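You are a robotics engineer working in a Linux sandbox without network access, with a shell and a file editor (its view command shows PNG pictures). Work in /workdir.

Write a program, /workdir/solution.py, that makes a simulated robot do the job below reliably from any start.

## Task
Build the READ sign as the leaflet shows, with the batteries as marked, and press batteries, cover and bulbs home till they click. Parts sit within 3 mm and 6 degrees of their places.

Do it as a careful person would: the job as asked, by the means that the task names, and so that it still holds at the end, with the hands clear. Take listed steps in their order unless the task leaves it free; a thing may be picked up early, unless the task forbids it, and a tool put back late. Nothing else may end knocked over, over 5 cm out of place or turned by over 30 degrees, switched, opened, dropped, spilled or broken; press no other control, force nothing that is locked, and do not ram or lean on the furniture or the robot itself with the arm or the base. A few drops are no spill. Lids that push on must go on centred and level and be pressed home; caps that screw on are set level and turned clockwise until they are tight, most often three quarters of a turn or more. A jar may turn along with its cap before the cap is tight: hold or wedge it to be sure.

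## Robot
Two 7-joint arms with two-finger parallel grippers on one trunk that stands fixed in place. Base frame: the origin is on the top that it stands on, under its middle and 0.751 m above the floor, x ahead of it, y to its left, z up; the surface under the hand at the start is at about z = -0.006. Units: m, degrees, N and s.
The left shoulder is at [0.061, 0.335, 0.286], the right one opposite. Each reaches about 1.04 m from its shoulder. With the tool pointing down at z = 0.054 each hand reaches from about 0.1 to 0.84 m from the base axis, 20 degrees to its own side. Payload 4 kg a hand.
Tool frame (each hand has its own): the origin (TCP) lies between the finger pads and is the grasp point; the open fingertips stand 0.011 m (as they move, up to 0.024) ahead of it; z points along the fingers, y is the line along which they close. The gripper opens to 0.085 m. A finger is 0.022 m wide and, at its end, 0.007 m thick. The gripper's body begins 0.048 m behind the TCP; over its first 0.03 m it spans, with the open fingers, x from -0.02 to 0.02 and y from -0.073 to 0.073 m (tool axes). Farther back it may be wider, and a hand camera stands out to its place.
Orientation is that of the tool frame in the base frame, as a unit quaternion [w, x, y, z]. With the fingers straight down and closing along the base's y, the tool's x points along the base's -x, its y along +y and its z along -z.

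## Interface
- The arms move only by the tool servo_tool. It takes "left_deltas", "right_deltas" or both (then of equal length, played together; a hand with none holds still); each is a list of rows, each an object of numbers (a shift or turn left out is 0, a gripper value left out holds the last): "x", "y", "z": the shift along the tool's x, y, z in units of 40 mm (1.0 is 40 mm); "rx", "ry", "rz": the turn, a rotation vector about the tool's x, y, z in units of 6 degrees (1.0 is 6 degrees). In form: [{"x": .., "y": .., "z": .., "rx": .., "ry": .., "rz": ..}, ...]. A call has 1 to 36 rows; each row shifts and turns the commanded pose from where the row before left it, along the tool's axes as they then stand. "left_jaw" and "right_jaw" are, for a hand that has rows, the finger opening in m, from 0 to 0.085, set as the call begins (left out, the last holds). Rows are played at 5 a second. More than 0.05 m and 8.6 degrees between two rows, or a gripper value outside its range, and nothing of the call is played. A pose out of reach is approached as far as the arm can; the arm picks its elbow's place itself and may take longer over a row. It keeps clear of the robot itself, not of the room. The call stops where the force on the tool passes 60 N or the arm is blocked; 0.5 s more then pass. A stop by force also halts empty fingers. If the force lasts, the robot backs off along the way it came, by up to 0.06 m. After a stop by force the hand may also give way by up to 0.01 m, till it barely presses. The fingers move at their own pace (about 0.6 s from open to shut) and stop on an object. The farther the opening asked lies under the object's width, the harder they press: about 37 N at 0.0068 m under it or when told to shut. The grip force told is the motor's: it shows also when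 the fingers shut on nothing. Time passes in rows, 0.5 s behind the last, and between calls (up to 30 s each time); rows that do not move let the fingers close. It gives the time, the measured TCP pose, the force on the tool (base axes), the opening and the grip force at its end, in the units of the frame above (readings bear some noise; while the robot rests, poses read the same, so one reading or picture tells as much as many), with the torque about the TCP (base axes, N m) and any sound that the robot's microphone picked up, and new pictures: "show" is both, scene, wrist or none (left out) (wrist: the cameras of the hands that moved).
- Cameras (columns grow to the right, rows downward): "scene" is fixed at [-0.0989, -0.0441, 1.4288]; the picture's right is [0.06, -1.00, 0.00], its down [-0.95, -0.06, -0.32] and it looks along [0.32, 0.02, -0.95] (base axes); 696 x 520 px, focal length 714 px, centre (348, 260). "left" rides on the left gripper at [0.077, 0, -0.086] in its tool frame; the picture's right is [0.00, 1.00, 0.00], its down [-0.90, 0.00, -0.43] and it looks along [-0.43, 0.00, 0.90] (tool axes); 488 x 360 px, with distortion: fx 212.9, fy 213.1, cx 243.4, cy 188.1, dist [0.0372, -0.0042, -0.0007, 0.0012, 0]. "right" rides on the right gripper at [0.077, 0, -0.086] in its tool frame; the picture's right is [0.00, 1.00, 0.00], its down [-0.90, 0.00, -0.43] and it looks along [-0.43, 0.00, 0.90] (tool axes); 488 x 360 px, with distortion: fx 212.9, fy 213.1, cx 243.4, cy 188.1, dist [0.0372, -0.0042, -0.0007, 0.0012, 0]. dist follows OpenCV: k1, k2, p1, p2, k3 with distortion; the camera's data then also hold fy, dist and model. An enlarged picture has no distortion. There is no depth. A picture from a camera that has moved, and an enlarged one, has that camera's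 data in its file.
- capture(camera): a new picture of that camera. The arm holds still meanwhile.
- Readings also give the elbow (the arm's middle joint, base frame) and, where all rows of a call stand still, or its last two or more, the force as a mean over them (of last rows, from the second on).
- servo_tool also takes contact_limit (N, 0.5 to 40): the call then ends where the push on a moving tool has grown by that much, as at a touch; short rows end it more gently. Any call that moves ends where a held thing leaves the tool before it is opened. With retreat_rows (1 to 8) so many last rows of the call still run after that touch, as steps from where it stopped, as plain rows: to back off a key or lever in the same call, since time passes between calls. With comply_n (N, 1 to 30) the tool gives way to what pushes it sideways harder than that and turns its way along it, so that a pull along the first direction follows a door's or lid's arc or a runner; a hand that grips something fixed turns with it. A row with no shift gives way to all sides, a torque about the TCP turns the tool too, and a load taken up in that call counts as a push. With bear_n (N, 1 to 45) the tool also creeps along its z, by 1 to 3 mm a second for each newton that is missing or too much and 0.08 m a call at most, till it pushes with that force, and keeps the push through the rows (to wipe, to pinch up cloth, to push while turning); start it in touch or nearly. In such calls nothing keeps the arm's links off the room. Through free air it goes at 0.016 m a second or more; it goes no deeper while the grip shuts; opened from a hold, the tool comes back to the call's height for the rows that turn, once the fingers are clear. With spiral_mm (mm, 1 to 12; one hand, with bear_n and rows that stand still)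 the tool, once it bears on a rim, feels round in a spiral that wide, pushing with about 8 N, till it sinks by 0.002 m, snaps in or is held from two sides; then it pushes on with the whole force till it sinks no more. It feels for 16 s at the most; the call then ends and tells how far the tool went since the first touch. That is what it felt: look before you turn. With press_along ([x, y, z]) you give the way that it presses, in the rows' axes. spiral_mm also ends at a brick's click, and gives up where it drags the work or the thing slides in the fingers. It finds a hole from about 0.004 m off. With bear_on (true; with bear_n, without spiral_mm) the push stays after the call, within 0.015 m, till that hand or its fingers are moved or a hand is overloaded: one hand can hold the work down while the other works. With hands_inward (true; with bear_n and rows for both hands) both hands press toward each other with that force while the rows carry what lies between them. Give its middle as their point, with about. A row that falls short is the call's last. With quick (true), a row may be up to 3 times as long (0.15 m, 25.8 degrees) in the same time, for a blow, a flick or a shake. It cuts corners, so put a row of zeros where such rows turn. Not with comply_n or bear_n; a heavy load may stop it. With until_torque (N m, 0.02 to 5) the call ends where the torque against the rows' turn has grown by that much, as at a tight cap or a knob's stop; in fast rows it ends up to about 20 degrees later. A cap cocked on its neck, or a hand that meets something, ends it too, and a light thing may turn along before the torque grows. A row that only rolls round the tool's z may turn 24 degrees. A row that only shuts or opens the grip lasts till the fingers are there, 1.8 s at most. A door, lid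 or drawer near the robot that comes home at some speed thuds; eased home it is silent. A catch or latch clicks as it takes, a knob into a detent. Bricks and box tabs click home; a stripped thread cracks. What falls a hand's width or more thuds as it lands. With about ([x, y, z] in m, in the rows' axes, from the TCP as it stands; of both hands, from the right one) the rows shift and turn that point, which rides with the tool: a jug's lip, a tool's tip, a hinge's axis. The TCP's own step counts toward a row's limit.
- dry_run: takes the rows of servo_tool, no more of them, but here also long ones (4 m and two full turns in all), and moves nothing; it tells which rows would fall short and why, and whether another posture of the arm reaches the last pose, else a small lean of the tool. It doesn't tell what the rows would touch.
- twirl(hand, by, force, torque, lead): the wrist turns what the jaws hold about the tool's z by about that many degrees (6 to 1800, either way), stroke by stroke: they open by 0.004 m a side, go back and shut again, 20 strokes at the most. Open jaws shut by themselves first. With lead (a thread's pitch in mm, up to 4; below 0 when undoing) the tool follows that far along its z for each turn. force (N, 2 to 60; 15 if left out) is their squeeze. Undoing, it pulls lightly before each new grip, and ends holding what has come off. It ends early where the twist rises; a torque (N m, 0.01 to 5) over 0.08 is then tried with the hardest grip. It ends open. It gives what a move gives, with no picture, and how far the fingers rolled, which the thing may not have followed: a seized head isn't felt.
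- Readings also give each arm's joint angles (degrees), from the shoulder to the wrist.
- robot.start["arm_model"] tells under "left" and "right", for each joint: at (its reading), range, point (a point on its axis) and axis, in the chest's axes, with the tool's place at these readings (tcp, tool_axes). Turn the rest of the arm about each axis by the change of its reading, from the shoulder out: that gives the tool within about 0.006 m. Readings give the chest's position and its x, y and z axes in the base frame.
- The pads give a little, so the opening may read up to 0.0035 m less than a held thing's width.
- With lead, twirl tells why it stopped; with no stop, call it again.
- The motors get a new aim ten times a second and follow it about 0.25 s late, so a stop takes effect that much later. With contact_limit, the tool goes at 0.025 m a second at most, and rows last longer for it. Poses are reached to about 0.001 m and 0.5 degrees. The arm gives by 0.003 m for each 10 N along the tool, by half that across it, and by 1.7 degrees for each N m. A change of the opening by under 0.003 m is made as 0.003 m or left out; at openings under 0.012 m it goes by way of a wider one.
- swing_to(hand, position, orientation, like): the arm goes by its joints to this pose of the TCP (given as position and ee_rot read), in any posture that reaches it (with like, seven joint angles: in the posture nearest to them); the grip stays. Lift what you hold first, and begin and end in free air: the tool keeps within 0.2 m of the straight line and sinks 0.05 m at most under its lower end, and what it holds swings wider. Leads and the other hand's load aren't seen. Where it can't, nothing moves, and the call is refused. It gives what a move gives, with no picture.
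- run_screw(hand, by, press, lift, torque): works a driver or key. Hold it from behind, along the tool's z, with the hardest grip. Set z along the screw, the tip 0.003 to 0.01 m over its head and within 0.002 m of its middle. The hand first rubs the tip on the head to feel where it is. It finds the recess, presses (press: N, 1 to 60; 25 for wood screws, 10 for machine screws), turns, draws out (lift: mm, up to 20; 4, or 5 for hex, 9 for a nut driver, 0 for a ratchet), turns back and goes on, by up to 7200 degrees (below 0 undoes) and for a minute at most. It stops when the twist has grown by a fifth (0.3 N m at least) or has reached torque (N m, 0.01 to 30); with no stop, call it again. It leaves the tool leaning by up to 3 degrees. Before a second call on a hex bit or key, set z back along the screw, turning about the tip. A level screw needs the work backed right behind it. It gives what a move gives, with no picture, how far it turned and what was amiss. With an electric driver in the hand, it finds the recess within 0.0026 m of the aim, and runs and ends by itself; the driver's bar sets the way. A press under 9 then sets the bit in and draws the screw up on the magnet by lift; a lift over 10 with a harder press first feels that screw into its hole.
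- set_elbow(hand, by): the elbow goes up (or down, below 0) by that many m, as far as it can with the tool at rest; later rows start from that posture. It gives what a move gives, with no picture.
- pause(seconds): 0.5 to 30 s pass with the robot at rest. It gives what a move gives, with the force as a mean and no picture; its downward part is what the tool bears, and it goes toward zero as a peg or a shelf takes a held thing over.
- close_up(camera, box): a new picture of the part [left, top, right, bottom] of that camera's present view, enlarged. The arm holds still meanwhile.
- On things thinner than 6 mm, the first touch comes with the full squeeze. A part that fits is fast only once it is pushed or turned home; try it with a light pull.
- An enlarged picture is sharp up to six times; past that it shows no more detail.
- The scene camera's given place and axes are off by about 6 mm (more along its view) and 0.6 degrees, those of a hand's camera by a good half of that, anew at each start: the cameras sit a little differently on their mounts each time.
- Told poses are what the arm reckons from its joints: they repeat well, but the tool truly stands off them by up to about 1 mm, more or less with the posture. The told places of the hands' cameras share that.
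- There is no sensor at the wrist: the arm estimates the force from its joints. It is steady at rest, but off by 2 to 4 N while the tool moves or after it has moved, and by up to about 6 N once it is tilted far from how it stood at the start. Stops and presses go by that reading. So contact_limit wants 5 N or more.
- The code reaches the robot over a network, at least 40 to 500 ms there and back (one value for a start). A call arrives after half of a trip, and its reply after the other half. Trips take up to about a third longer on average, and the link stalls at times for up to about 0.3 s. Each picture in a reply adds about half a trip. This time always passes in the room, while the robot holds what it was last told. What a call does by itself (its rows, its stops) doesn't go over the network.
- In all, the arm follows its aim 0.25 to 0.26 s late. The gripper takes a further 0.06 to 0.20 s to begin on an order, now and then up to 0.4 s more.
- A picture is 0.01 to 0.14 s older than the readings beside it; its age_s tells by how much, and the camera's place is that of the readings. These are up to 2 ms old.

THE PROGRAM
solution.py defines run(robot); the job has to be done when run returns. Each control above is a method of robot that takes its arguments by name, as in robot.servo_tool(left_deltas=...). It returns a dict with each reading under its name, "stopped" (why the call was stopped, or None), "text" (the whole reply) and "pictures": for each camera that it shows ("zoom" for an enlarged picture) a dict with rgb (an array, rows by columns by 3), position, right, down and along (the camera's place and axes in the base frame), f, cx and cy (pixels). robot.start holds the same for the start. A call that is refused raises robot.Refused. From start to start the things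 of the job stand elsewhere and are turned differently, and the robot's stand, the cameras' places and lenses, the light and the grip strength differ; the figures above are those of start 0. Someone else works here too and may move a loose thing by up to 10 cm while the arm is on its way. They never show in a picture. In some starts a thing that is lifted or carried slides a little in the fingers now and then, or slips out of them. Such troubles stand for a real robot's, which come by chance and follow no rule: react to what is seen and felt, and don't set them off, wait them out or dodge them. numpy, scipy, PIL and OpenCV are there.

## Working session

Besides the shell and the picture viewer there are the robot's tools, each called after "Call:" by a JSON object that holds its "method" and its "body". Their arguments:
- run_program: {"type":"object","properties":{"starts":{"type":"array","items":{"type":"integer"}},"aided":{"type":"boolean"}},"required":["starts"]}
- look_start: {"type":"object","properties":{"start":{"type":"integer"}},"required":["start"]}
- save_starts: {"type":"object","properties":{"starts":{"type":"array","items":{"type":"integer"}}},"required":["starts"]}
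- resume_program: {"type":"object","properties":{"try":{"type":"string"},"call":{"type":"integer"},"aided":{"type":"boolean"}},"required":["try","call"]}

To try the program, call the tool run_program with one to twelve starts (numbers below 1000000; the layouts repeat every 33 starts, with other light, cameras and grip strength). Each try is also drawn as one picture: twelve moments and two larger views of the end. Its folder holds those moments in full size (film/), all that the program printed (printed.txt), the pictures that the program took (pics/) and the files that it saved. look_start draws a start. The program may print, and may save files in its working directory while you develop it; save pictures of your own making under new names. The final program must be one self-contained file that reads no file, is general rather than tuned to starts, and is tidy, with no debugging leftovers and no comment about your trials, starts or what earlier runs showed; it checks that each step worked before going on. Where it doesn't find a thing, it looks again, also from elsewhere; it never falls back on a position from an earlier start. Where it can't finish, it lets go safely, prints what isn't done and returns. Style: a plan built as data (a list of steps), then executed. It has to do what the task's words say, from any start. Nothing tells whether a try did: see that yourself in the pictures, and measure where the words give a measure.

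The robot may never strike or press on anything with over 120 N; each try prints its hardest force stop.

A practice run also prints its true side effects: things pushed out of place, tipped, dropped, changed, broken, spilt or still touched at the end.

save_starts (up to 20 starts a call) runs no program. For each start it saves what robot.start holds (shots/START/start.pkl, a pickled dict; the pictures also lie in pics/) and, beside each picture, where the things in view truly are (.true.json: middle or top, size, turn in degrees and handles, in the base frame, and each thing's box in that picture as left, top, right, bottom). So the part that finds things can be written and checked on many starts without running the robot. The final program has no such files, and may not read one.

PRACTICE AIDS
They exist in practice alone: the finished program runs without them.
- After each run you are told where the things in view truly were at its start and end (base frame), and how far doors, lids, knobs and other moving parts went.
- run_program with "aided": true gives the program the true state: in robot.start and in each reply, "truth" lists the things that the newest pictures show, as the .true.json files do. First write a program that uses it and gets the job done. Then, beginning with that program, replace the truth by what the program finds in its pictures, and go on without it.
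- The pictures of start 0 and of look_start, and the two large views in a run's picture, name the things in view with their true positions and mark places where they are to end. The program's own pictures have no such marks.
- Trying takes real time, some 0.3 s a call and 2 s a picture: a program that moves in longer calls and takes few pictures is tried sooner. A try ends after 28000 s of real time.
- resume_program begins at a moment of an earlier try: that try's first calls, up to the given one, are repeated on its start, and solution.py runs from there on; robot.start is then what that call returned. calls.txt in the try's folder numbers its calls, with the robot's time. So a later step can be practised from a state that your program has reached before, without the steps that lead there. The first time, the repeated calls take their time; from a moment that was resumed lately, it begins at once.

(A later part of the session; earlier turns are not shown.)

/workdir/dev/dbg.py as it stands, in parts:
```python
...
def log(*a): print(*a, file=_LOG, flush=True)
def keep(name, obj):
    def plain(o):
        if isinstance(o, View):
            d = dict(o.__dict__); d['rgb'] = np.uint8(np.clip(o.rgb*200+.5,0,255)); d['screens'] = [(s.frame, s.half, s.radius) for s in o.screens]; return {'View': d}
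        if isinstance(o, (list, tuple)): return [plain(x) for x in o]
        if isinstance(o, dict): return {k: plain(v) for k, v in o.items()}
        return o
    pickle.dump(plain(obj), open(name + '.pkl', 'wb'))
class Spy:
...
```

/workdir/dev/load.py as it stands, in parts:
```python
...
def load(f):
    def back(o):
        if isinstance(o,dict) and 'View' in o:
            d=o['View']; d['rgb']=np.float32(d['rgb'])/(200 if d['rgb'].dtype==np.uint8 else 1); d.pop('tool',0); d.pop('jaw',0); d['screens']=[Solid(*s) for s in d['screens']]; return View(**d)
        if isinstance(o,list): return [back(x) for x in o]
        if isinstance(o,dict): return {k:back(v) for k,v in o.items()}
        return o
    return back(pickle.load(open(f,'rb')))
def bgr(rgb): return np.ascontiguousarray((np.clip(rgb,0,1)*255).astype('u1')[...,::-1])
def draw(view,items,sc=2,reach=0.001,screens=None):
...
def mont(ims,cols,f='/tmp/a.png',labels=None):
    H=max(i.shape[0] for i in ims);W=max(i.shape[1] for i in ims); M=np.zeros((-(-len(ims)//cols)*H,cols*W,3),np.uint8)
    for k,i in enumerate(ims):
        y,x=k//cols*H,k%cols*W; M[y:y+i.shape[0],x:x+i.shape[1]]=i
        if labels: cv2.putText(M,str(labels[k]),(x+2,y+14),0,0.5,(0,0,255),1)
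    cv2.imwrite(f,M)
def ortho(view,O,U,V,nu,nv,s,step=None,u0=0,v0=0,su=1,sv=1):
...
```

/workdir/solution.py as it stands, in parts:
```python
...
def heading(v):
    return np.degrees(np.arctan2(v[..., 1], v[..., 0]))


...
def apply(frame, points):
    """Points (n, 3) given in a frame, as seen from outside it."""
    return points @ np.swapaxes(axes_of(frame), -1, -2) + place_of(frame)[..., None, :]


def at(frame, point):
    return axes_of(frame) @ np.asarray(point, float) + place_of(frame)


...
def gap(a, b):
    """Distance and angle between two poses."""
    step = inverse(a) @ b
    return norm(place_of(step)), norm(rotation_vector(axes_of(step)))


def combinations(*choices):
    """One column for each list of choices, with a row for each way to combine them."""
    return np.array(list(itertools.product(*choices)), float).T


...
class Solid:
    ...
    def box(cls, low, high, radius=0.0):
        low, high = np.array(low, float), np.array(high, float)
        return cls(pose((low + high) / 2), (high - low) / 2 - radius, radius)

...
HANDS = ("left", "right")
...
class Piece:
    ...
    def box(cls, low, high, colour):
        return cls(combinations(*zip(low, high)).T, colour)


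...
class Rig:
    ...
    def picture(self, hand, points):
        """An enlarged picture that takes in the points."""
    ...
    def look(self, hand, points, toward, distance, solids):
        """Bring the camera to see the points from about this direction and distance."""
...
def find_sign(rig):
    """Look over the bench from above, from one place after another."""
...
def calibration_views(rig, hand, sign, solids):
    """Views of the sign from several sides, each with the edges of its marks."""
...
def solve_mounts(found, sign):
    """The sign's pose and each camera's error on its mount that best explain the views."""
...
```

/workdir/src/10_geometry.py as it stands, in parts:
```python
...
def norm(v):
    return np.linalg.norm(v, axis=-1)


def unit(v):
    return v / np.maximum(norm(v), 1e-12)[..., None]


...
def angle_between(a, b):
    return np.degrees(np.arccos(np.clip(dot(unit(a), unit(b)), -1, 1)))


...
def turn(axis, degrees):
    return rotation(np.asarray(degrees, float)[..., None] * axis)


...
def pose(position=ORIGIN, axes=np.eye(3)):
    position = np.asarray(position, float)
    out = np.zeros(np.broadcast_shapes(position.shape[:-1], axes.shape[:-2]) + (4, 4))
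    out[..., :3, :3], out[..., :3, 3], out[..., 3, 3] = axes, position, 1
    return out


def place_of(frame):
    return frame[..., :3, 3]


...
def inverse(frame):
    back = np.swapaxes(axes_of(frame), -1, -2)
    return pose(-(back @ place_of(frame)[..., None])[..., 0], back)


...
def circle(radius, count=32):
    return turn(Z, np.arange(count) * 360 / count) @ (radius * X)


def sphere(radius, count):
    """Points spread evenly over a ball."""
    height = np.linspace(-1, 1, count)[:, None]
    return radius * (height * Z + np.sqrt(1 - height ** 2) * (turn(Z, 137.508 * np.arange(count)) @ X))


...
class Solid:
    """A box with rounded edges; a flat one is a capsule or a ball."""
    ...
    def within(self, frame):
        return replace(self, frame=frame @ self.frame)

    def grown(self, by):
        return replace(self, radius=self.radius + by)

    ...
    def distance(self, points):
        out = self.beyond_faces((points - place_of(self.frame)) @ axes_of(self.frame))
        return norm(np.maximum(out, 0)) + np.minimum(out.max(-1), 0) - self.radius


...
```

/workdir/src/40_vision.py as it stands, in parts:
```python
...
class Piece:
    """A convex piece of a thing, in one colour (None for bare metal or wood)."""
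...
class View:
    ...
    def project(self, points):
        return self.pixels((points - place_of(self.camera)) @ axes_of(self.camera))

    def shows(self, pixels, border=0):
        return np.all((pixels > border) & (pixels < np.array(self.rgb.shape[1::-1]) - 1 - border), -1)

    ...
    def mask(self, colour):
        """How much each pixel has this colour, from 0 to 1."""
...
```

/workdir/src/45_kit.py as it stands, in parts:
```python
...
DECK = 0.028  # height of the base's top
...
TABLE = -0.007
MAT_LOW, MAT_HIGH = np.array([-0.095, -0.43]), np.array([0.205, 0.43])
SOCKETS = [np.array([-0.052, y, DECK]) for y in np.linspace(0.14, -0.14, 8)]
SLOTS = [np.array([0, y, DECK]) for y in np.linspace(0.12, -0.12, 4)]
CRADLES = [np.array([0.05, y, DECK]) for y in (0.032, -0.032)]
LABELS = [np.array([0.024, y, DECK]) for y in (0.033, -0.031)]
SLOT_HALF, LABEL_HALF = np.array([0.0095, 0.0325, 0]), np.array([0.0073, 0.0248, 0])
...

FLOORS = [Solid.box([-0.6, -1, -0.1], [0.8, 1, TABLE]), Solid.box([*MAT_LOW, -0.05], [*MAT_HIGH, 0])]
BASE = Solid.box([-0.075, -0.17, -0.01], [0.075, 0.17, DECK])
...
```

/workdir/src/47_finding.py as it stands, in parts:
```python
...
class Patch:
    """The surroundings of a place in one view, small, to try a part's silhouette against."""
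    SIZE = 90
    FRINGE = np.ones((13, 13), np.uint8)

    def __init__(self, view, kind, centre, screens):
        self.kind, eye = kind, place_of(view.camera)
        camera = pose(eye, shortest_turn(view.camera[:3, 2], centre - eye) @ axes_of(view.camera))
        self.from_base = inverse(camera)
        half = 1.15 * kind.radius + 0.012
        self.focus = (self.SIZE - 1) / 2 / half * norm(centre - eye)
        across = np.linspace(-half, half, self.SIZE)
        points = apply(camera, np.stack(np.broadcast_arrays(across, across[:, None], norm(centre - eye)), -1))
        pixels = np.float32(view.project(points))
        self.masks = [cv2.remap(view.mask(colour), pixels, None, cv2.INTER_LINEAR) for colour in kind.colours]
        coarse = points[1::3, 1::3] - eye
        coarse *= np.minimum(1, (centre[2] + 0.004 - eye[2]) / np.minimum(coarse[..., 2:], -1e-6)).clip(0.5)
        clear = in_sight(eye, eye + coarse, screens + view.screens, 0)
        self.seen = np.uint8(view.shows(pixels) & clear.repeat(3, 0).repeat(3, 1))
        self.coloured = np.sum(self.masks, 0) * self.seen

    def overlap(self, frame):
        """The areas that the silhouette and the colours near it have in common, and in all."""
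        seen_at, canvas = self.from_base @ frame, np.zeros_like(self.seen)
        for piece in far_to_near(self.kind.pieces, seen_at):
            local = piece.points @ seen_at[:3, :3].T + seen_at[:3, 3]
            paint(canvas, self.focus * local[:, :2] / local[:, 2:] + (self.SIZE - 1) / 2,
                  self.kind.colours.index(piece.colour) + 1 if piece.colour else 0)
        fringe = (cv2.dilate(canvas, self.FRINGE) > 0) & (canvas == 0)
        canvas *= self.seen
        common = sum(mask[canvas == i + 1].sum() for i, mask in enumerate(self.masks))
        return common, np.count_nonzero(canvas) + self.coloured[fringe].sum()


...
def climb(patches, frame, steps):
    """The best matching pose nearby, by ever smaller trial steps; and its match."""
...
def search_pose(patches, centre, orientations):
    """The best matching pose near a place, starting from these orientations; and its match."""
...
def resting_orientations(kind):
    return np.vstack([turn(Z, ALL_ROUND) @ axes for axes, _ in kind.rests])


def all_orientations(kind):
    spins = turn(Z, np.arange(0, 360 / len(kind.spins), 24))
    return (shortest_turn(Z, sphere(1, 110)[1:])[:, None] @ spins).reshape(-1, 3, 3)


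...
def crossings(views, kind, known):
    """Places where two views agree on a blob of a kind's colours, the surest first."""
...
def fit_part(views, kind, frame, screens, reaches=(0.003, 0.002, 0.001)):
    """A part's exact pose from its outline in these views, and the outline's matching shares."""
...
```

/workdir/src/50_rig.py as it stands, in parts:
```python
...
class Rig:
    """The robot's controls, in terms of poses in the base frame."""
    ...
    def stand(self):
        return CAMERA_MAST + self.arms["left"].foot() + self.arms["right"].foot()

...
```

```bash
cd /workdir && mv src/60_bench.py src/60_sign.py && python3 - <<'E'
s=open('src/45_kit.py').read()
a=s.index('FLOORS =')
s=s[:a]+'''SIGN_COLOURS = ([Piece(circle(0.009) + socket, "yellow") for socket in SOCKETS]
                + [Piece.box(label - LABEL_HALF, label + LABEL_HALF, "green") for label in LABELS])
BASE = Solid.box([-0.075, -0.17, -0.01], [0.075, 0.17, DECK])
CRADLE_WALLS = [Solid.box([0.0398, low, 0.02], [0.0602, high, 0.039])
                for low, high in ((-0.0605, -0.047), (-0.017, 0.017), (0.047, 0.0605))]
SWITCH = Solid.box([0.043, -0.137, 0.02], [0.065, -0.101, 0.039])
SIGN_SOLIDS = [BASE, *CRADLE_WALLS, SWITCH]

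FLOORS = [Solid.box([-0.6, -1, -0.1], [0.8, 1, TABLE]), Solid.box([*MAT_LOW, -0.05], [*MAT_HIGH, 0])]
BULB_RACK = Solid.box([-0.0555, 0.2155, -0.01], [0.065, 0.41, 0.012])
BATTERY_RESTS = [Solid.box([0.128, y - 0.003, -0.01], [0.15, y + 0.003, 0.011]) for y in (0.027, 0.063, 0.112, 0.148)]
LETTER_STANDS = [Solid.box([x - 0.013, y - 0.036, -0.01], [x + 0.013, y + 0.036, 0.008])
                 for x in (-0.02, 0.085) for y in (-0.245, -0.345)]
SHELF = [Solid.box([0.231, -0.468, 0.103], [0.6, 0.468, 0.215]),
         Solid.box([0.231, -0.468, -0.01], [0.6, -0.442, 0.2]), Solid.box([0.231, 0.442, -0.01], [0.6, 0.468, 0.2]),
         Solid.box([0, -0.35, 0], [0.2, 0.35, 0.32]).within(pose([0.24, 0, 0.21], turn(Y, 25)))]
CLOTH = Solid.box([-0.095, 0.462, -0.08], [0.165, 0.75, 0.09], 0.04)
FURNITURE = [*FLOORS, BULB_RACK, *BATTERY_RESTS, *LETTER_STANDS, *SHELF, CLOTH]
WORK_AREA = Solid.box([-0.36, -0.75, -0.01], [0.36, 0.7, 0.11])


'''
open('src/45_kit.py','w').write(s)
E
cat > src/48_plan.py <<'E'
# ---------------------------------------------------------------- the plan

@dataclass(eq=False)
class Seat:
    """Where a part of this kind belongs, in the sign's frame."""
    kind: Kind
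    pose: np.ndarray


def battery_seats():
    """The labels have both plus poles toward the last letter."""
    return [Seat(BATTERY, pose(cradle + 0.007 * Z, turn(X, 90))) for cradle in CRADLES]


def letter_seats(letters):
    return [Seat(LETTERS[letter], pose(slot + 0.033 * Z, turn(Z, -90) @ turn(X, 90)))
            for letter, slot in zip("READ", SLOTS) if letter in letters]


def bulb_seats(*colours):
    return [Seat(BULBS[colour], pose(socket + 0.014 * Z))
            for colour, socket in zip(np.repeat(list(BULBS), 2), SOCKETS) if colour in colours]


# The leaflet's steps; within a step the order is free.
PLAN = [battery_seats(),
        [Seat(COVER, pose([0.05, 0, DECK + 0.01]))],
        letter_seats("RE"),
        letter_seats("AD"),
        bulb_seats("pink", "yellow"),
        bulb_seats("teal", "purple")]


E
cat > src/70_bench.py <<'E'
# ---------------------------------------------------------------- what is known of the bench

@dataclass(eq=False)
class Part:
    kind: Kind
    pose: np.ndarray = None  # None while it is carried or its place is unknown
    seat: Seat = None
    hand: str = None

    @property
    def is_lost(self):
        return self.pose is None and self.hand is None

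    @property
    def is_loose(self):
        return self.pose is not None and self.seat is None


class Bench:
    """The furniture, the sign and the parts, as last seen."""
    FAIR, GOOD = 0.55, 0.8

    def __init__(self, sign, stand):
        self.frame, self.sign, self.stand = sign, sign, stand
        self.parts = sorted((Part(seat.kind) for step in PLAN for seat in step), key=lambda part: -part.kind.radius)
        self.unsure = []  # space where a lost part may be

    def placed(self, without=None):
        return [part for part in self.parts if part.pose is not None and part is not without]

    def solids(self, without=None):
        return ([solid.within(self.frame) for solid in FURNITURE] + [solid.within(self.sign) for solid in SIGN_SOLIDS]
                + [solid.within(part.pose) for part in self.placed(without) for solid in part.kind.solids])

    def is_free(self, point, without):
        """Whether the middle of a part can be here."""
        return (WORK_AREA.within(self.frame).distance(point) < 0
                and all(solid.distance(point) > 0.002 for solid in self.bulk(without)))

    def bulk(self, without):
        """The solids that no part can be sunk into far."""
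        return ([solid.within(self.frame) for solid in [*FLOORS, BULB_RACK, *SHELF, CLOTH.grown(-0.015)]]
                + [BASE.within(self.sign)] + [solid.grown(-0.005) for solid in self.stand]
                + [solid.within(part.pose) for part in self.placed(without) for solid in part.kind.solids])

    def patches(self, part, views, centre):
        """Patches from up to three places, from the views that show most of the part's colours here."""
        screens, chosen = self.solids(part), {}
        patches = {view: Patch(view, part.kind, centre, screens) for view in views if view.shows(view.project(centre))}
        for view in sorted(patches, key=lambda view: -patches[view].coloured.sum()):
            if all(gap(view.camera, other.camera)[0] > 0.03 for other in chosen):
                chosen[view] = patches[view]
        return list(chosen.values())[:3]

    def locate(self, part, views, centre, last=None):
        """A part's pose near a place, and its match: as it last lay, as it can rest, or any other way."""
        patches, found = self.patches(part, views, centre), [(last, 0)]
        if len(patches) < 2 or sum(patch.coloured.sum() for patch in patches) < 400:
            return found[0]
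        if last is not None:
            found.append(climb(patches, last, (0.1, 0.05, 0.025)))
        for orientations, least in ((resting_orientations, 0), (all_orientations, 0.4)):
            if least <= max(score for _, score in found) < self.GOOD:
                found.append(search_pose(patches, centre, orientations(part.kind)))
        frame, score = max(found, key=lambda pair: pair[1])
        return frame, score and score * self.is_free(place_of(frame), part)

    def discover(self, views):
        """Look for the lost parts in these views."""
        for part in self.parts:
            if not part.is_lost:
                continue
            known = [(SIGN_COLOURS, self.sign)] + [(other.kind.pieces, other.pose) for other in self.placed()]
            tried, best = [], self.FAIR
            for centre in crossings(views, part.kind, known):
                if (best < self.GOOD and self.is_free(centre, part)
                        and all(norm(centre - other) > 0.4 * part.kind.radius for other in tried)):
                    tried.append(centre)
                    frame, score = self.locate(part, views, centre)
                    if score > best:
                        part.pose, best = frame, score


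E
cat > /tmp/t1.py <<'E'
exec(open('dev/load.py').read())
A=pickle.load(open('dev/allt.pkl','rb'))
class R0: pass
def rig_of(k):
    r=R0(); r.start=pickle.load(open(f'shots/{k%33}/start.pkl','rb')); return Rig(r)
loc=Bench.locate
LOG={}
def spy(self,part,views,centre,last=None):
    r=loc(self,part,views,centre,last); LOG.setdefault(part,[]).append(round(float(r[1]),2)); return r
Bench.locate=spy
out={}
for k in map(int,sys.argv[1:]):
    D=load(f'runs/013_start{k}/data.pkl'); b=Bench(D['sign'],rig_of(k).stand()); t=time.time(); b.discover(D['survey']); print('start',k,'%.1fs'%(time.time()-t))
    row=[]
    for p in b.parts:
        if p.pose is None: row.append('%s LOST %s'%(p.kind.name,LOG.get(p))); continue
        c=at(p.pose,-0.007*Z*('bulb' in p.kind.name)); d=min(norm(c-t['centre']) for t in A[k])
        row.append('%s %.1f t%d %s'%(p.kind.name[:3]+p.kind.name[-1],d*1e3,angle_between(p.pose[:3,2],Z),LOG[p]))
    print(' | '.join(row)); out[k]=(D['sign'],[(p.kind.name,p.pose) for p in b.parts])
pickle.dump(out,open('/tmp/found.pkl','wb'))
E
python3 /tmp/t1.py 0 6 8 10 12 25
```

```text
start 0 3.7s
covr 11.4 t163 [0.71] | letR 31.8 t92 [0.0, 0.0, 0.81] | letE 14.7 t90 [0.0, 0.0, 0.85] | letA 1.2 t93 [0.0, 0.43, 0.86] | letD 6.3 t89 [0.0, 0.0, 0.83] | pinb 7.5 t8 [0.87] | pinb 7.4 t1 [0.86] | yelb 2.5 t1 [0.83] | yelb 0.8 t83 [0.86] | teab 6.8 t11 [0.85] | teab 0.5 t85 [0.89] | purb 7.9 t3 [0.84] | purb 0.7 t57 [0.86] | baty 2.8 t90 [0.85] | baty 1.6 t84 [0.83]
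start 6 5.2s
cover LOST [0.0, 0.0] | letR 19.9 t89 [0.0, 0.0, 0.77] | letE 3.7 t91 [0.36, 0.35, 0.84] | letA 4.9 t91 [0.0, 0.0, 0.87] | letD 18.2 t91 [0.34, 0.0, 0.76] | pinb 6.9 t0 [0.81] | pinb 8.1 t22 [0.84] | yelb 0.7 t90 [0.86] | yelb 0.7 t4 [0.83] | teab 8.3 t8 [0.85] | teab 0.5 t84 [0.88] | purb 1.9 t88 [0.87] | purb 5.4 t23 [0.81] | baty 1.2 t89 [0.88] | baty 1.8 t93 [0.85]
start 8 3.7s
cover LOST [0.0] | letR 12.5 t89 [0.0, 0.0, 0.82] | letE 16.3 t90 [0.0, 0.0, 0.87] | letA 3.9 t92 [0.0, 0.0, 0.88] | letD 9.7 t90 [0.83] | pinb 81.3 t102 [0.85] | pinb 0.9 t83 [0.8] | yelb 7.0 t90 [0.74, 0.69] | yelb 6.5 t31 [0.69] | teab 2.0 t59 [0.88] | teab 7.4 t18 [0.83] | purb 7.4 t0 [0.84] | purb 8.5 t15 [0.85] | baty 3.6 t114 [0.81] | baty 2.8 t78 [0.77, 0.78, 0.55]
start 10 3.7s
cover LOST [0.0] | letR 39.9 t91 [0.0, 0.0, 0.81] | letE 17.6 t89 [0.34, 0.0, 0.87] | letA 4.4 t93 [0.0, 0.0, 0.86] | letD 8.3 t90 [0.0, 0.84] | pinb 2.1 t98 [0.87] | pinb 1.3 t63 [0.88] | yelb 1.0 t94 [0.83] | yelb 11.6 t27 [0.77] | teab 1.3 t64 [0.77, 0.88] | teab 3.5 t14 [0.77] | purb 7.5 t5 [0.84] | purb 1.3 t85 [0.83] | baty 3.7 t81 [0.81] | baty 3.5 t87 [0.82]
start 12 6.1s
cover LOST [0.0, 0.3, 0.0] | letR 4.8 t90 [0.53, 0.33, 0.85] | letE 9.2 t91 [0.0, 0.0, 0.87] | letA 2.4 t94 [0.0, 0.0, 0.86] | letD 4.9 t87 [0.8, 0.0, 0.0] | pinb 2.2 t65 [0.88] | pinb 8.8 t20 [0.86] | yelb 1.0 t87 [0.81] | yelb 7.9 t42 [0.74] | teab 6.6 t5 [0.86] | teab 9.0 t11 [0.85] | purb 7.3 t27 [0.84] | purb 1.7 t79 [0.87] | baty 4.2 t89 [0.8] | baty 2.0 t91 [0.83]
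start 25 4.4s
covr 25.2 t151 [0.9] | letR 27.7 t93 [0.0, 0.0, 0.78] | letE 12.0 t90 [0.0, 0.0, 0.85] | letA 2.8 t93 [0.84] | letD 19.8 t89 [0.0, 0.0, 0.81] | pinb 6.7 t16 [0.83] | pinb 4.0 t22 [0.79] | yelb 4.9 t16 [0.84] | yelb 1.2 t83 [0.86] | teab 9.7 t17 [0.83] | teab 3.1 t51 [0.9] | purb 7.2 t0 [0.85] | purb 1.9 t92 [0.86] | baty 3.1 t93 [0.77, 0.75, 0.82] | baty 2.6 t81 [0.77, 0.75]
```

```bash
cd /workdir && python3 - <<'E'
s=open('src/47_finding.py').read()
s=s.replace("SIZE = 90\n    FRINGE = np.ones((13, 13), np.uint8)","SIZE = 192\n    FRINGE = np.ones((33, 33), np.uint8)")
s=s.replace("points[1::3, 1::3]","points[2::4, 2::4]").replace("clear.repeat(3, 0).repeat(3, 1)","clear.repeat(4, 0).repeat(4, 1)")
s=s.replace('''        fringe = (cv2.dilate(canvas, self.FRINGE) > 0) & (canvas == 0)
        canvas *= self.seen
        common = sum(mask[canvas == i + 1].sum() for i, mask in enumerate(self.masks))
        return common, np.count_nonzero(canvas) + self.coloured[fringe].sum()
''','''        fringe = (cv2.dilate(canvas, self.FRINGE) > 0) & (canvas == 0)
        canvas *= self.seen
        common = sum(mask[canvas == i + 1].sum() for i, mask in enumerate(self.masks))
        return common, np.count_nonzero(canvas) + self.coloured[fringe].sum()
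''')
s=s.replace("        self.coloured = np.sum","        self.share_seen = self.seen[np.hypot(across, across[:, None]) < kind.radius].mean()\n        self.coloured = np.sum")
open('src/47_finding.py','w').write(s)
s=open('src/70_bench.py').read()
s=s.replace("-patches[view].coloured.sum()):","-patches[view].coloured.sum() * patches[view].share_seen ** 2):")
s=s.replace("< 400:","< 1500:")
s=s.replace('''        for orientations, least in ((resting_orientations, 0), (all_orientations, 0.4)):
            if least <= max(score for _, score in found) < self.GOOD:
                found.append(search_pose(patches, centre, orientations(part.kind)))
        frame, score = max(found, key=lambda pair: pair[1])
        return frame, score and score * self.is_free(place_of(frame), part)
''','''        found.append(search_pose(patches, centre, resting_orientations(part.kind)))
        frame, score = max(found, key=lambda pair: pair[1])
        if score > 0.4 and (score < self.GOOD or part.kind.is_round):
            found.append(search_pose(patches, place_of(frame), all_orientations(part.kind)))
        frame, score = max(found, key=lambda pair: pair[1])
        return frame, score and score * self.is_free(place_of(frame), part)
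''')
open('src/70_bench.py','w').write(s)
E
cat > dev/x3.py <<'E'
def run(robot):
    robot=Spy(robot); rig=Rig(robot); t0=time.process_time()
    sign=find_sign(rig); log('found',time.process_time()-t0)
    solids=[s.within(sign) for s in FURNITURE+SIGN_SOLIDS+[Solid.box([-0.15,-0.55,0],[0.22,-0.19,0.1])]]
    found=[v for h in HANDS for v in calibration_views(rig,h,sign,solids)]
    sign,rig.mount_error=solve_mounts(found,sign); log('cal',time.process_time()-t0,place_of(sign)*1e3,heading(sign[:3,0]))
    views=[]
    for lean,ys in ((-0.45,np.linspace(-0.42,0.45,7)),(0.15,np.linspace(0.52,-0.49,8))):
      for y in ys:
        h='right' if y+sign[1,3]<0 else 'left'
        rig.look(h,apply(sign,combinations([-0.18,0,0.22],[y-0.1,y+0.1],[0.04]).T),np.array([lean,0,1]),0.33,solids)
        for xs in ([-0.24,0.1],[-0.06,0.3]): views.append(rig.picture(h,apply(sign,combinations(xs,[y-0.18,y+0.18],[0.0]).T)))
    b=Bench(sign,rig.stand()); b.discover(views); log('survey',time.process_time()-t0)
    close=[]
    for p in b.placed():
        c=place_of(p.pose); h='right' if c[1]<0 else 'left'; V=[]
        for toward in ([-0.3,0.45,1],[-0.3,-0.45,1],[0.35,0,1]):
            try: rig.look(h,c+0.02*Z+circle(p.kind.radius,6),np.array(toward),0.2,b.solids())
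            except Setback as e: log(p.kind.name,e); continue
            V.append(rig.picture(h,c+sphere(p.kind.radius+0.035,30)))
        close.append((p.kind.name,p.pose,V))
    keep('data',dict(sign=sign,err=rig.mount_error,survey=views,close=close))
E
cat src/*.py dev/dbg.py dev/x3.py > solution.py; python3 /tmp/t1.py 0
```

```text
start 0 7.1s
covr 7.9 t169 [0.73] | letR 33.3 t92 [0.0, 0.0, 0.85] | letE 19.0 t90 [0.0, 0.0, 0.86] | letA 1.2 t92 [0.0, 0.0, 0.89] | letD 19.1 t89 [0.0, 0.0, 0.83] | pinb 2.5 t90 [0.9] | pinb 0.6 t64 [0.91] | yelb 0.7 t4 [0.89] | yelb 0.8 t61 [0.9] | teab 0.8 t64 [0.92] | teab 1.1 t82 [0.93] | purb 1.8 t53 [0.9] | purb 2.8 t59 [0.91] | baty 2.3 t90 [0.85] | baty 2.4 t86 [0.86]
```

Call:
{"method": "run_program", "body": {"starts": [6,8,10,12]}}

```text
start 6: the program ran to its end; ended at 394 s after 170 calls; force stops 0; side effects: none; picture: runs/014_start6/film.png
truly, at the start (base frame, m): teal letter middle [0.352, -0.201, 0.045], turned -90.0 degrees; yellow letter middle [0.353, -0.301, 0.045], turned -90.0 degrees; purple letter middle [0.247, -0.202, 0.045], turned -90.0 degrees; pink letter middle [0.248, -0.302, 0.045], turned -90.0 degrees; rechargeable battery middle [0.441, 0.164, 0.005], turned -6.0 degrees; rechargeable battery middle [0.427, 0.022, 0.005], turned -12.0 degrees; battery cover middle [0.467, -0.126, 0.008], turned 88.0 degrees; pink bulb middle [0.409, 0.339, 0.008], turned -106.0 degrees; pink bulb middle [0.145, 0.447, 0.0], turned -149.0 degrees; yellow bulb middle [0.233, 0.418, 0.02], turned -90.0 degrees; yellow bulb middle [0.272, 0.461, 0.008], turned 142.0 degrees; teal bulb middle [0.414, 0.4, 0.008], turned -46.0 degrees; teal bulb middle [0.391, 0.306, 0.008],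 turned 7.0 degrees; purple bulb middle [0.356, 0.408, 0.008], turned -72.0 degrees; purple bulb middle [0.136, 0.396, 0.0], turned 109.0 degrees; wing nut middle [0.533, 0.085, 0.132], turned -90.0 degrees
truly, at the end (base frame, m): teal letter middle [0.352, -0.201, 0.045], turned -90.0 degrees; yellow letter middle [0.353, -0.301, 0.045], turned -90.0 degrees; purple letter middle [0.247, -0.202, 0.045], turned -90.0 degrees; pink letter middle [0.248, -0.302, 0.045], turned -90.0 degrees; rechargeable battery middle [0.441, 0.164, 0.005], turned -6.0 degrees; rechargeable battery middle [0.427, 0.022, 0.005], turned -12.0 degrees; battery cover middle [0.467, -0.126, 0.008], turned 88.0 degrees; pink bulb middle [0.409, 0.339, 0.008], turned -106.0 degrees; pink bulb middle [0.145, 0.447, 0.0], turned -149.0 degrees; yellow bulb middle [0.233, 0.418, 0.02], turned -90.0 degrees; yellow bulb middle [0.272, 0.461, 0.008], turned 142.0 degrees; teal bulb middle [0.414, 0.4, 0.008], turned -46.0 degrees; teal bulb middle [0.391, 0.306, 0.008], turned 7.0 degrees; purple bulb middle [0.356, 0.408, 0.008], turned -72.0 degrees; purple bulb middle [0.136, 0.396, 0.0], turned 109.0 degrees; wing nut middle [0.534, 0.005, 0.132], turned -90.0 degrees

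start 8: the program ran to its end; ended at 377 s after 169 calls; force stops 0; side effects: none; picture: runs/014_start8/film.png
truly, at the start (base frame, m): teal letter middle [0.352, -0.237, 0.05], turned -90.0 degrees; yellow letter middle [0.351, -0.337, 0.05], turned -90.0 degrees; purple letter middle [0.247, -0.237, 0.05], turned -90.0 degrees; pink letter middle [0.246, -0.337, 0.05], turned -90.0 degrees; rechargeable battery middle [0.486, 0.212, 0.002], turned -82.0 degrees; rechargeable battery middle [0.445, -0.116, 0.01], turned 83.0 degrees; battery cover middle [0.408, -0.078, 0.013], turned -90.0 degrees; pink bulb middle [0.377, 0.233, 0.013], turned 146.0 degrees; yellow bulb middle [0.168, 0.333, 0.01], turned 154.0 degrees; yellow bulb middle [0.422, 0.352, 0.013], turned -57.0 degrees; teal bulb middle [0.159, 0.358, 0.005], turned -147.0 degrees; teal bulb middle [0.409, 0.296, 0.013], turned -69.0 degrees; purple bulb middle [0.363, 0.423, 0.013], turned -159.0 degrees; purple bulb middle [0.255, 0.427, 0.013], turned -165.0 degrees; wing nut middle [0.537, 0.046, 0.137], turned -90.0 degrees; wing nut middle [0.536, -0.034, 0.137], turned -90.0 degrees
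truly, at the end (base frame, m): teal letter middle [0.352, -0.237, 0.05], turned -90.0 degrees; yellow letter middle [0.351, -0.337, 0.05], turned -90.0 degrees; purple letter middle [0.247, -0.237, 0.05], turned -90.0 degrees; pink letter middle [0.246, -0.337, 0.05], turned -90.0 degrees; rechargeable battery middle [0.486, 0.212, 0.002], turned -82.0 degrees; rechargeable battery middle [0.445, -0.116, 0.01], turned 83.0 degrees; battery cover middle [0.408, -0.078, 0.013], turned -90.0 degrees; pink bulb middle [0.377, 0.233, 0.013], turned 146.0 degrees; yellow bulb middle [0.168, 0.333, 0.01], turned 154.0 degrees; yellow bulb middle [0.422, 0.352, 0.013], turned -57.0 degrees; teal bulb middle [0.159, 0.358, 0.005], turned -147.0 degrees; teal bulb middle [0.409, 0.296, 0.013], turned -69.0 degrees; purple bulb middle [0.363, 0.423, 0.013], turned -159.0 degrees; purple bulb middle [0.255, 0.427, 0.013], turned -165.0 degrees; wing nut middle [0.536, -0.034, 0.137], turned -90.0 degrees; wing nut middle [0.537, 0.046, 0.137], turned -90.0 degrees

start 10: the program ran to its end; ended at 381 s after 166 calls; force stops 0; side effects: none; picture: runs/014_start10/film.png
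truly, at the start (base frame, m): teal letter middle [0.39, -0.344, 0.05], turned -90.0 degrees; yellow letter middle [0.389, -0.444, 0.05], turned -90.0 degrees; purple letter middle [0.285, -0.344, 0.05], turned -90.0 degrees; pink letter middle [0.284, -0.444, 0.05], turned -90.0 degrees; rechargeable battery middle [0.398, 0.098, 0.01], turned 168.0 degrees; rechargeable battery middle [0.412, -0.054, 0.01], turned 86.0 degrees; battery cover middle [0.474, -0.269, 0.013], turned 51.0 degrees; pink bulb middle [0.401, 0.194, 0.013], turned 45.0 degrees; pink bulb middle [0.408, 0.318, 0.013], turned -61.0 degrees; yellow bulb middle [0.423, 0.247, 0.013], turned 105.0 degrees; yellow bulb middle [0.188, 0.279, 0.005], turned 90.0 degrees; teal bulb middle [0.277, 0.132, 0.025], turned -90.0 degrees; teal bulb middle [0.458, 0.184, 0.013], turned -17.0 degrees; purple bulb middle [0.233, 0.191, 0.013], turned -66.0 degrees; purple bulb middle [0.227, 0.12, 0.013], turned -103.0 degrees; wing nut middle [0.574, -0.06, 0.137], turned -90.0 degrees
truly, at the end (base frame, m): teal letter middle [0.39, -0.344, 0.05], turned -90.0 degrees; yellow letter middle [0.389, -0.444, 0.05], turned -90.0 degrees; purple letter middle [0.285, -0.344, 0.05], turned -90.0 degrees; pink letter middle [0.284, -0.444, 0.05], turned -90.0 degrees; rechargeable battery middle [0.398, 0.098, 0.01], turned 168.0 degrees; rechargeable battery middle [0.412, -0.054, 0.01], turned 86.0 degrees; battery cover middle [0.474, -0.269, 0.013], turned 51.0 degrees; pink bulb middle [0.401, 0.194, 0.013], turned 45.0 degrees; pink bulb middle [0.408, 0.318, 0.013], turned -61.0 degrees; yellow bulb middle [0.423, 0.247, 0.013], turned 105.0 degrees; yellow bulb middle [0.188, 0.279, 0.005],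 turned 90.0 degrees; teal bulb middle [0.277, 0.132, 0.025], turned -90.0 degrees; teal bulb middle [0.458, 0.184, 0.013], turned -17.0 degrees; purple bulb middle [0.233, 0.191, 0.013], turned -66.0 degrees; purple bulb middle [0.227, 0.12, 0.013], turned -103.0 degrees; letter sign board middle [0.361, -0.099, 0.005], turned -90.0 degrees

start 12: the program ran to its end; ended at 400 s after 165 calls; force stops 0; side effects: none; picture: runs/014_start12/film.png
truly, at the start (base frame, m): teal letter middle [0.332, -0.256, 0.051], turned -95.0 degrees; yellow letter middle [0.324, -0.355, 0.051], turned -95.0 degrees; purple letter middle [0.227, -0.247, 0.051], turned -95.0 degrees; pink letter middle [0.219, -0.347, 0.051], turned -95.0 degrees; rechargeable battery middle [0.399, -0.102, 0.011], turned 132.0 degrees; rechargeable battery middle [0.44, -0.171, 0.011], turned -136.0 degrees; battery cover middle [0.478, -0.005, 0.013], turned 72.0 degrees; pink bulb middle [0.396, 0.38, 0.014], turned -33.0 degrees; pink bulb middle [0.415, 0.231, 0.014], turned 75.0 degrees; yellow bulb middle [0.437, 0.346, 0.014], turned 21.0 degrees; yellow bulb middle [0.227, 0.402, 0.014], turned -81.0 degrees; teal bulb middle [0.396, 0.29, 0.014], turned -72.0 degrees; teal bulb middle [0.195, 0.217, 0.013], turned -120.0 degrees; purple bulb middle [0.183, 0.258, 0.006], turned -126.0 degrees; purple bulb middle [0.463, 0.259, 0.014], turned 78.0 degrees; wing nut middle [0.531, -0.066, 0.138], turned -95.0 degrees
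truly, at the end (base frame, m): teal letter middle [0.332, -0.256, 0.051], turned -95.0 degrees; purple letter middle [0.227, -0.247, 0.051], turned -95.0 degrees; pink letter middle [0.219, -0.347, 0.051], turned -95.0 degrees; rechargeable battery middle [0.399, -0.102, 0.011], turned 132.0 degrees; rechargeable battery middle [0.44, -0.171, 0.011], turned -136.0 degrees; battery cover middle [0.478, -0.005, 0.013], turned 72.0 degrees; pink bulb middle [0.396, 0.38, 0.014], turned -33.0 degrees; pink bulb middle [0.415, 0.231, 0.014], turned 75.0 degrees; yellow bulb middle [0.437, 0.346, 0.014], turned 21.0 degrees; yellow bulb middle [0.227, 0.402, 0.014], turned -81.0 degrees; teal bulb middle [0.396, 0.29, 0.014], turned -72.0 degrees; teal bulb middle [0.195, 0.217, 0.013], turned -120.0 degrees; purple bulb middle [0.183, 0.258, 0.006], turned -126.0 degrees; purple bulb middle [0.463, 0.259, 0.014], turned 78.0 degrees; sign base middle [0.267, -0.004, 0.024], turned -95.0 degrees; wing nut middle [0.531, -0.066, 0.138], turned -95.0 degrees
```

```bash
cd /workdir; grep -hv '#' runs/014_start*/log.txt | cut -c1-100; cat >> dev/load.py <<'E'
A=pickle.load(open('/workdir/dev/allt.pkl','rb'))
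class R0: pass
def rig_of(k):
    r=R0(); r.start=pickle.load(open(f'/workdir/shots/{k%33}/start.pkl','rb')); return Rig(r)
KINDS={s.kind.name:s.kind for st in PLAN for s in st}
def middle(kind,T): return at(T,-0.007*Z*('bulb' in kind.name))
E
cat > /tmp/t2.py <<'E'
exec(open('dev/load.py').read())
out={}
for k in map(int,sys.argv[1:]):
    D=load(f'runs/014_start{k}/data.pkl'); b=Bench(D['sign'],rig_of(k).stand()); t=time.time()
    b.parts=[Part(KINDS[n],T) for n,T,V in D['close']]; print('start',k,len(b.parts)); row=[]
    for p,(n,T,V) in zip(b.parts,D['close']):
        tr=min(A[k],key=lambda t:norm(middle(p.kind,T)-t['centre']))
        T1,sc=b.locate(p,V,place_of(T),T); T2,sh=fit_part(V,p.kind,T1,b.solids(p)); p.pose=T2
        print('%-11s'%n,'%.1f %.1f'%(norm(middle(p.kind,T)-tr['centre'])*1e3,norm(middle(p.kind,T1)-tr['centre'])*1e3),'%.2f'%sc,((middle(p.kind,T2)-tr['centre'])*1e3).round(1),'t%.1f/%d d%d'%(angle_between(T2[:3,2],Z),tr['tilt'],angle_between(T2[:3,2],T1[:3,2])),sh)
    out[k]=[p.pose for p in b.parts]; print(time.time()-t)
pickle.dump(out,open('/tmp/found.pkl','wb'))
E
python3 /tmp/t2.py 8 12
```

```text
found 0.20821826
cal 2.5255816390000003 [306.52 -99.1    3.17] -0.38761651424738447
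survey 16.034613675000003
found 0.21167541
cal 2.601884198 [266.79  -4.72   4.3 ] -4.734635516569719
survey 14.595450194
found 0.21741305
cal 2.547931288 [265.46  43.18  -1.88] 0.3664602593601271
survey 14.719637724
found 0.22187722999999998
cal 2.53559709 [268.4    8.2    2.74] -0.36575987454735737
survey 14.774194597
start 8 15
cover       1.9 3.5 0.58 [-0.8 -2.4  5.2] t49.4/0 d25 [0.74 0.47 0.46]
letter R    1.4 0.3 0.91 [-0.7  0.5  0.3] t89.9/0 d0 [0.98 0.98 0.89]
letter E    1.3 1.3 0.90 [-0.7 -0.3  0.4] t89.8/0 d0 [0.84 0.92 0.8 ]
letter A    8.0 0.8 0.89 [-1.2 -0.3 -0.2] t89.6/0 d2 [0.88 0.85 0.72]
letter D    0.6 1.2 0.91 [-0.4  1.1  0.8] t90.1/0 d0 [0.72 0.92 0.94]
pink bulb   1.2 0.8 0.88 [ 0.7  0.9 -0. ] t72.5/75 d13 [0.66 0.67 0.83]
pink bulb   90.6 87.4 0.86 [ 19.6 -85.4  -2.3] t6.7/53 d1 [0.57 0.62 0.63]
yellow bulb 1.2 1.3 0.84 [ 0.5 -0.   0.2] t52.4/53 d11 [0.82 0.8  0.89]
yellow bulb 2.4 0.9 0.80 [-0.2  0.5  0.6] t72.4/75 d15 [0.74 0.74 0.59]
teal bulb   3.1 0.7 0.91 [-0.8  1.  -0.3] t73.9/75 d6 [0.91 0.56 0.86]
teal bulb   4.3 8.6 0.85 [ 2.9  7.6 -4.7] t10.4/75 d12 [0.77 0.94 0.75]
purple bulb 1.2 0.6 0.88 [ 0.3 -0.2  0.2] t72.0/75 d8 [0.51 0.68 0.63]
purple bulb 1.2 0.4 0.89 [0.  0.3 0.3] t72.8/75 d8 [0.76 0.69 0.79]
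battery     1.1 1.5 0.90 [-0.3 -0.  -1.4] t89.5/11 d4 [0.63 0.67 0.78]
battery     1.8 1.9 0.84 [-0.7  0.5 -0.8] t93.7/0 d3 [0.73 0.55 0.46]
5.601020812988281
start 12 15
cover       2.1 3.1 0.88 [-0.1 -1.1 -2.2] t62.1/14 d9 [0.8  0.83 0.64]
letter R    0.5 0.5 0.90 [-0.2  0.2  0.5] t89.9/0 d0 [0.96 0.97 0.94]
letter E    2.1 0.9 0.90 [-0.8 -0.7  0.3] t89.9/0 d0 [0.92 0.79 0.79]
letter A    5.2 2.1 0.86 [-0.8  0.4  0.1] t89.5/0 d3 [0.98 0.88 0.56]
letter D    1.1 0.7 0.91 [0.  0.2 0.3] t90.1/0 d0 [0.92 0.9  0.92]
pink bulb   2.1 1.2 0.92 [-1.2 -0.7 -0.1] t74.0/75 d7 [0.81 0.79 0.69]
pink bulb   1.2 1.1 0.92 [-0.2 -1.2 -0.3] t74.2/75 d8 [0.72 0.75 0.81]
yellow bulb 1.4 0.9 0.87 [-0.8  0.1 -0. ] t75.3/75 d7 [0.94 0.8  0.81]
yellow bulb 2.6 6.9 0.82 [-1.  -4.9 -4.7] t16.2/75 d0 [0.83 0.83 0.65]
teal bulb   3.6 0.9 0.92 [ 0.1 -0.6 -0.5] t73.8/75 d6 [0.85 0.8  0.75]
teal bulb   1.0 0.6 0.91 [-0.2 -0.  -0.1] t69.9/71 d6 [0.71 0.77 0.77]
purple bulb 1.7 6.6 0.87 [-0.9  5.3 -4.2] t6.5/75 d9 [0.8  0.69 0.71]
purple bulb 2.4 1.1 0.91 [-0.3 -1.1 -0.7] t73.5/75 d9 [0.75 0.84 0.8 ]
battery     1.2 1.7 0.85 [ 0.1 -0.3 -1.4] t89.0/11 d1 [0.86 0.64 0.69]
battery     1.7 1.4 0.89 [ 0.4 -1.  -0.2] t89.4/4 d1 [0.77 0.81 0.84]
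5.276843547821045
```

```bash
cd /workdir && cat > /tmp/v.py <<'E'
exec(open('dev/load.py').read())
F=pickle.load(open('/tmp/found.pkl','rb')); ims=[]
for a in sys.argv[1:]:
    k,i=map(int,a.split(':')); n,T,V=load(f'runs/014_start{k}/data.pkl')['close'][i]; kind=KINDS[n]; T=F[k][i]
    for v in V:
        u=v.project(place_of(T)); r=int(1.15*kind.radius*v.focus/at(inverse(v.camera),place_of(T))[2])
        im=draw(v,[(kind.pieces,T)],2); ims.append(cv2.resize(cv2.getRectSubPix(im,(4*r,4*r),tuple(2*u)),(240,240),interpolation=cv2.INTER_AREA))
        m=sum(v.mask(c) for c in kind.colours); ims.append(cv2.resize(cv2.getRectSubPix(bgr(np.dstack([m]*3)),(2*r,2*r),tuple(u)),(240,240)))
mont(ims,6)
E
python3 /tmp/v.py 8:0 8:10 12:8 12:11 8:14
```

```text
(no output)
```

View /tmp/a.png

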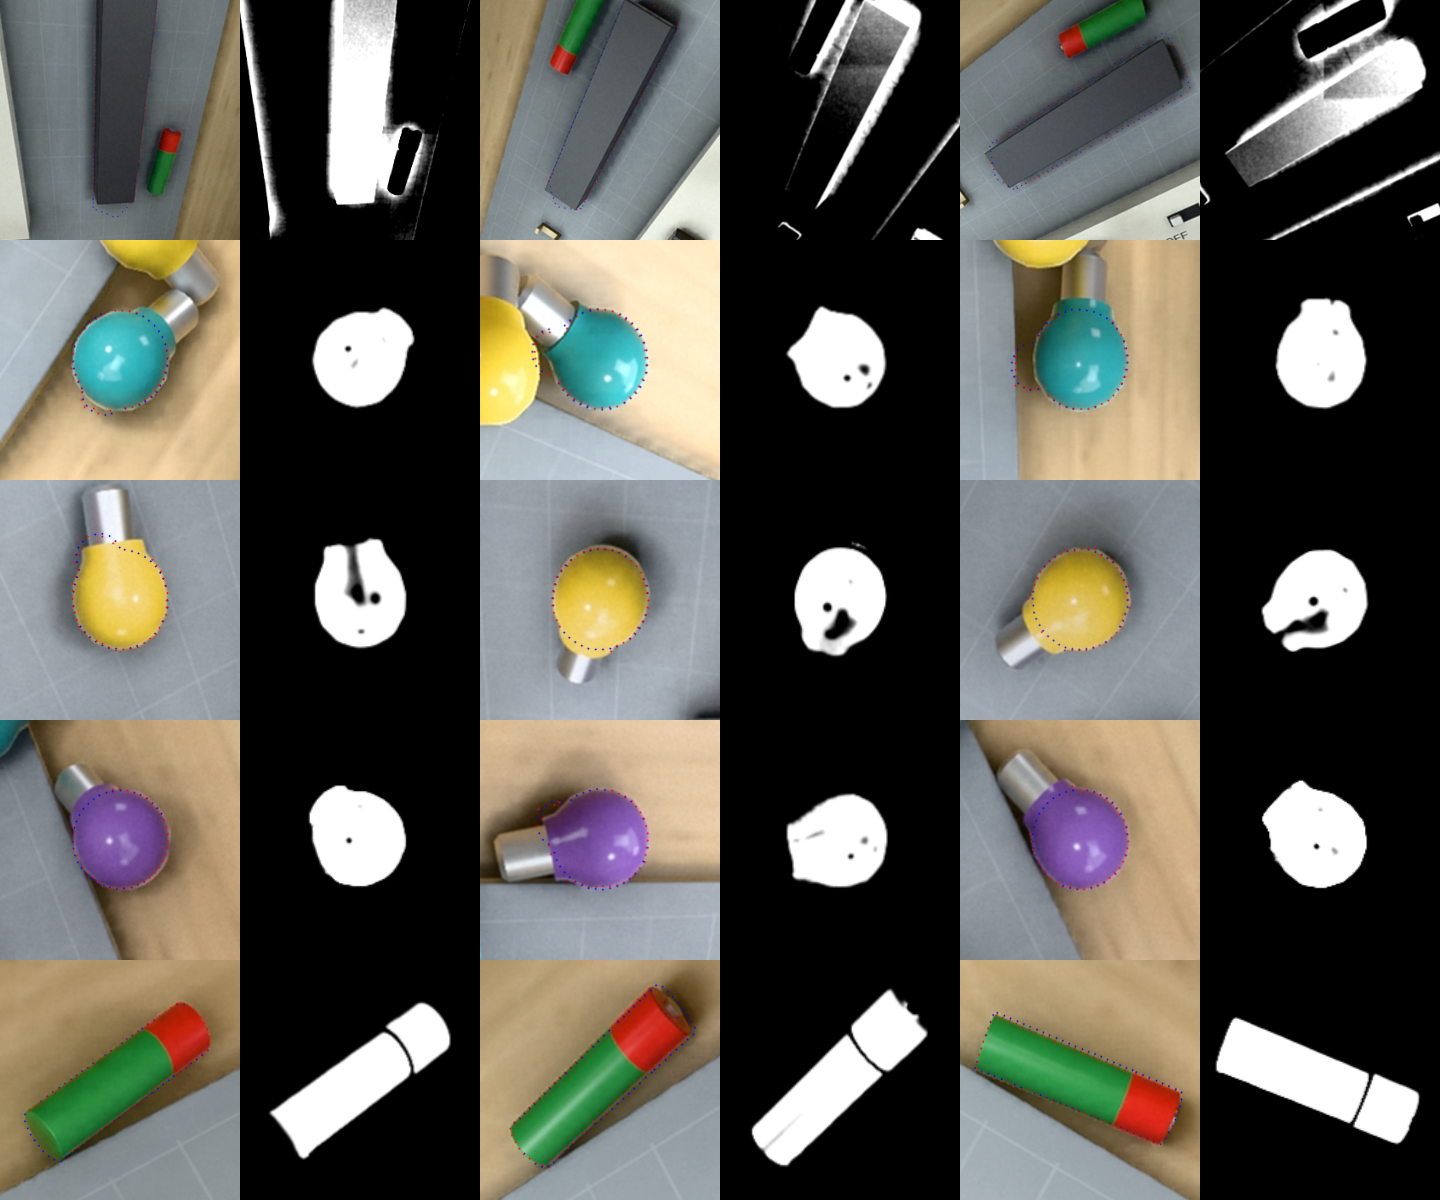

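```bash
cd /workdir && cat > /tmp/v2.py <<'E'
exec(open('dev/load.py').read())
F=pickle.load(open('/tmp/found.pkl','rb')); L={'bulb':[], 'batt':[]}
for k in (8,12):
  for (n,_,V),T in zip(load(f'runs/014_start{k}/data.pkl')['close'],F[k]):
    for v in V:
        a=abs(90-angle_between(place_of(v.camera)-middle(KINDS[n],T),T[:3,2]))
        for key in L:
            if key in n: L[key].append((a,v,T))
ims=[]
for key,s in (('bulb',0.00006),('batt',0.00008)):
    for a,v,T in sorted(L[key],key=lambda x:x[0])[:2]:
        U=T[:3,2]; W=unit(np.cross(U,place_of(v.camera)-place_of(T))); u0=-0.007*(key=='bulb')
        ims.append(ortho(v,place_of(T)+u0*U,U,W,720,460,s,0.002,u0=u0)); print(a)
mont(ims,2)
E
python3 /tmp/v2.py
```

```text
2.0556405188095397
2.737022306547999
0.4793806294214278
4.427897279934626
```

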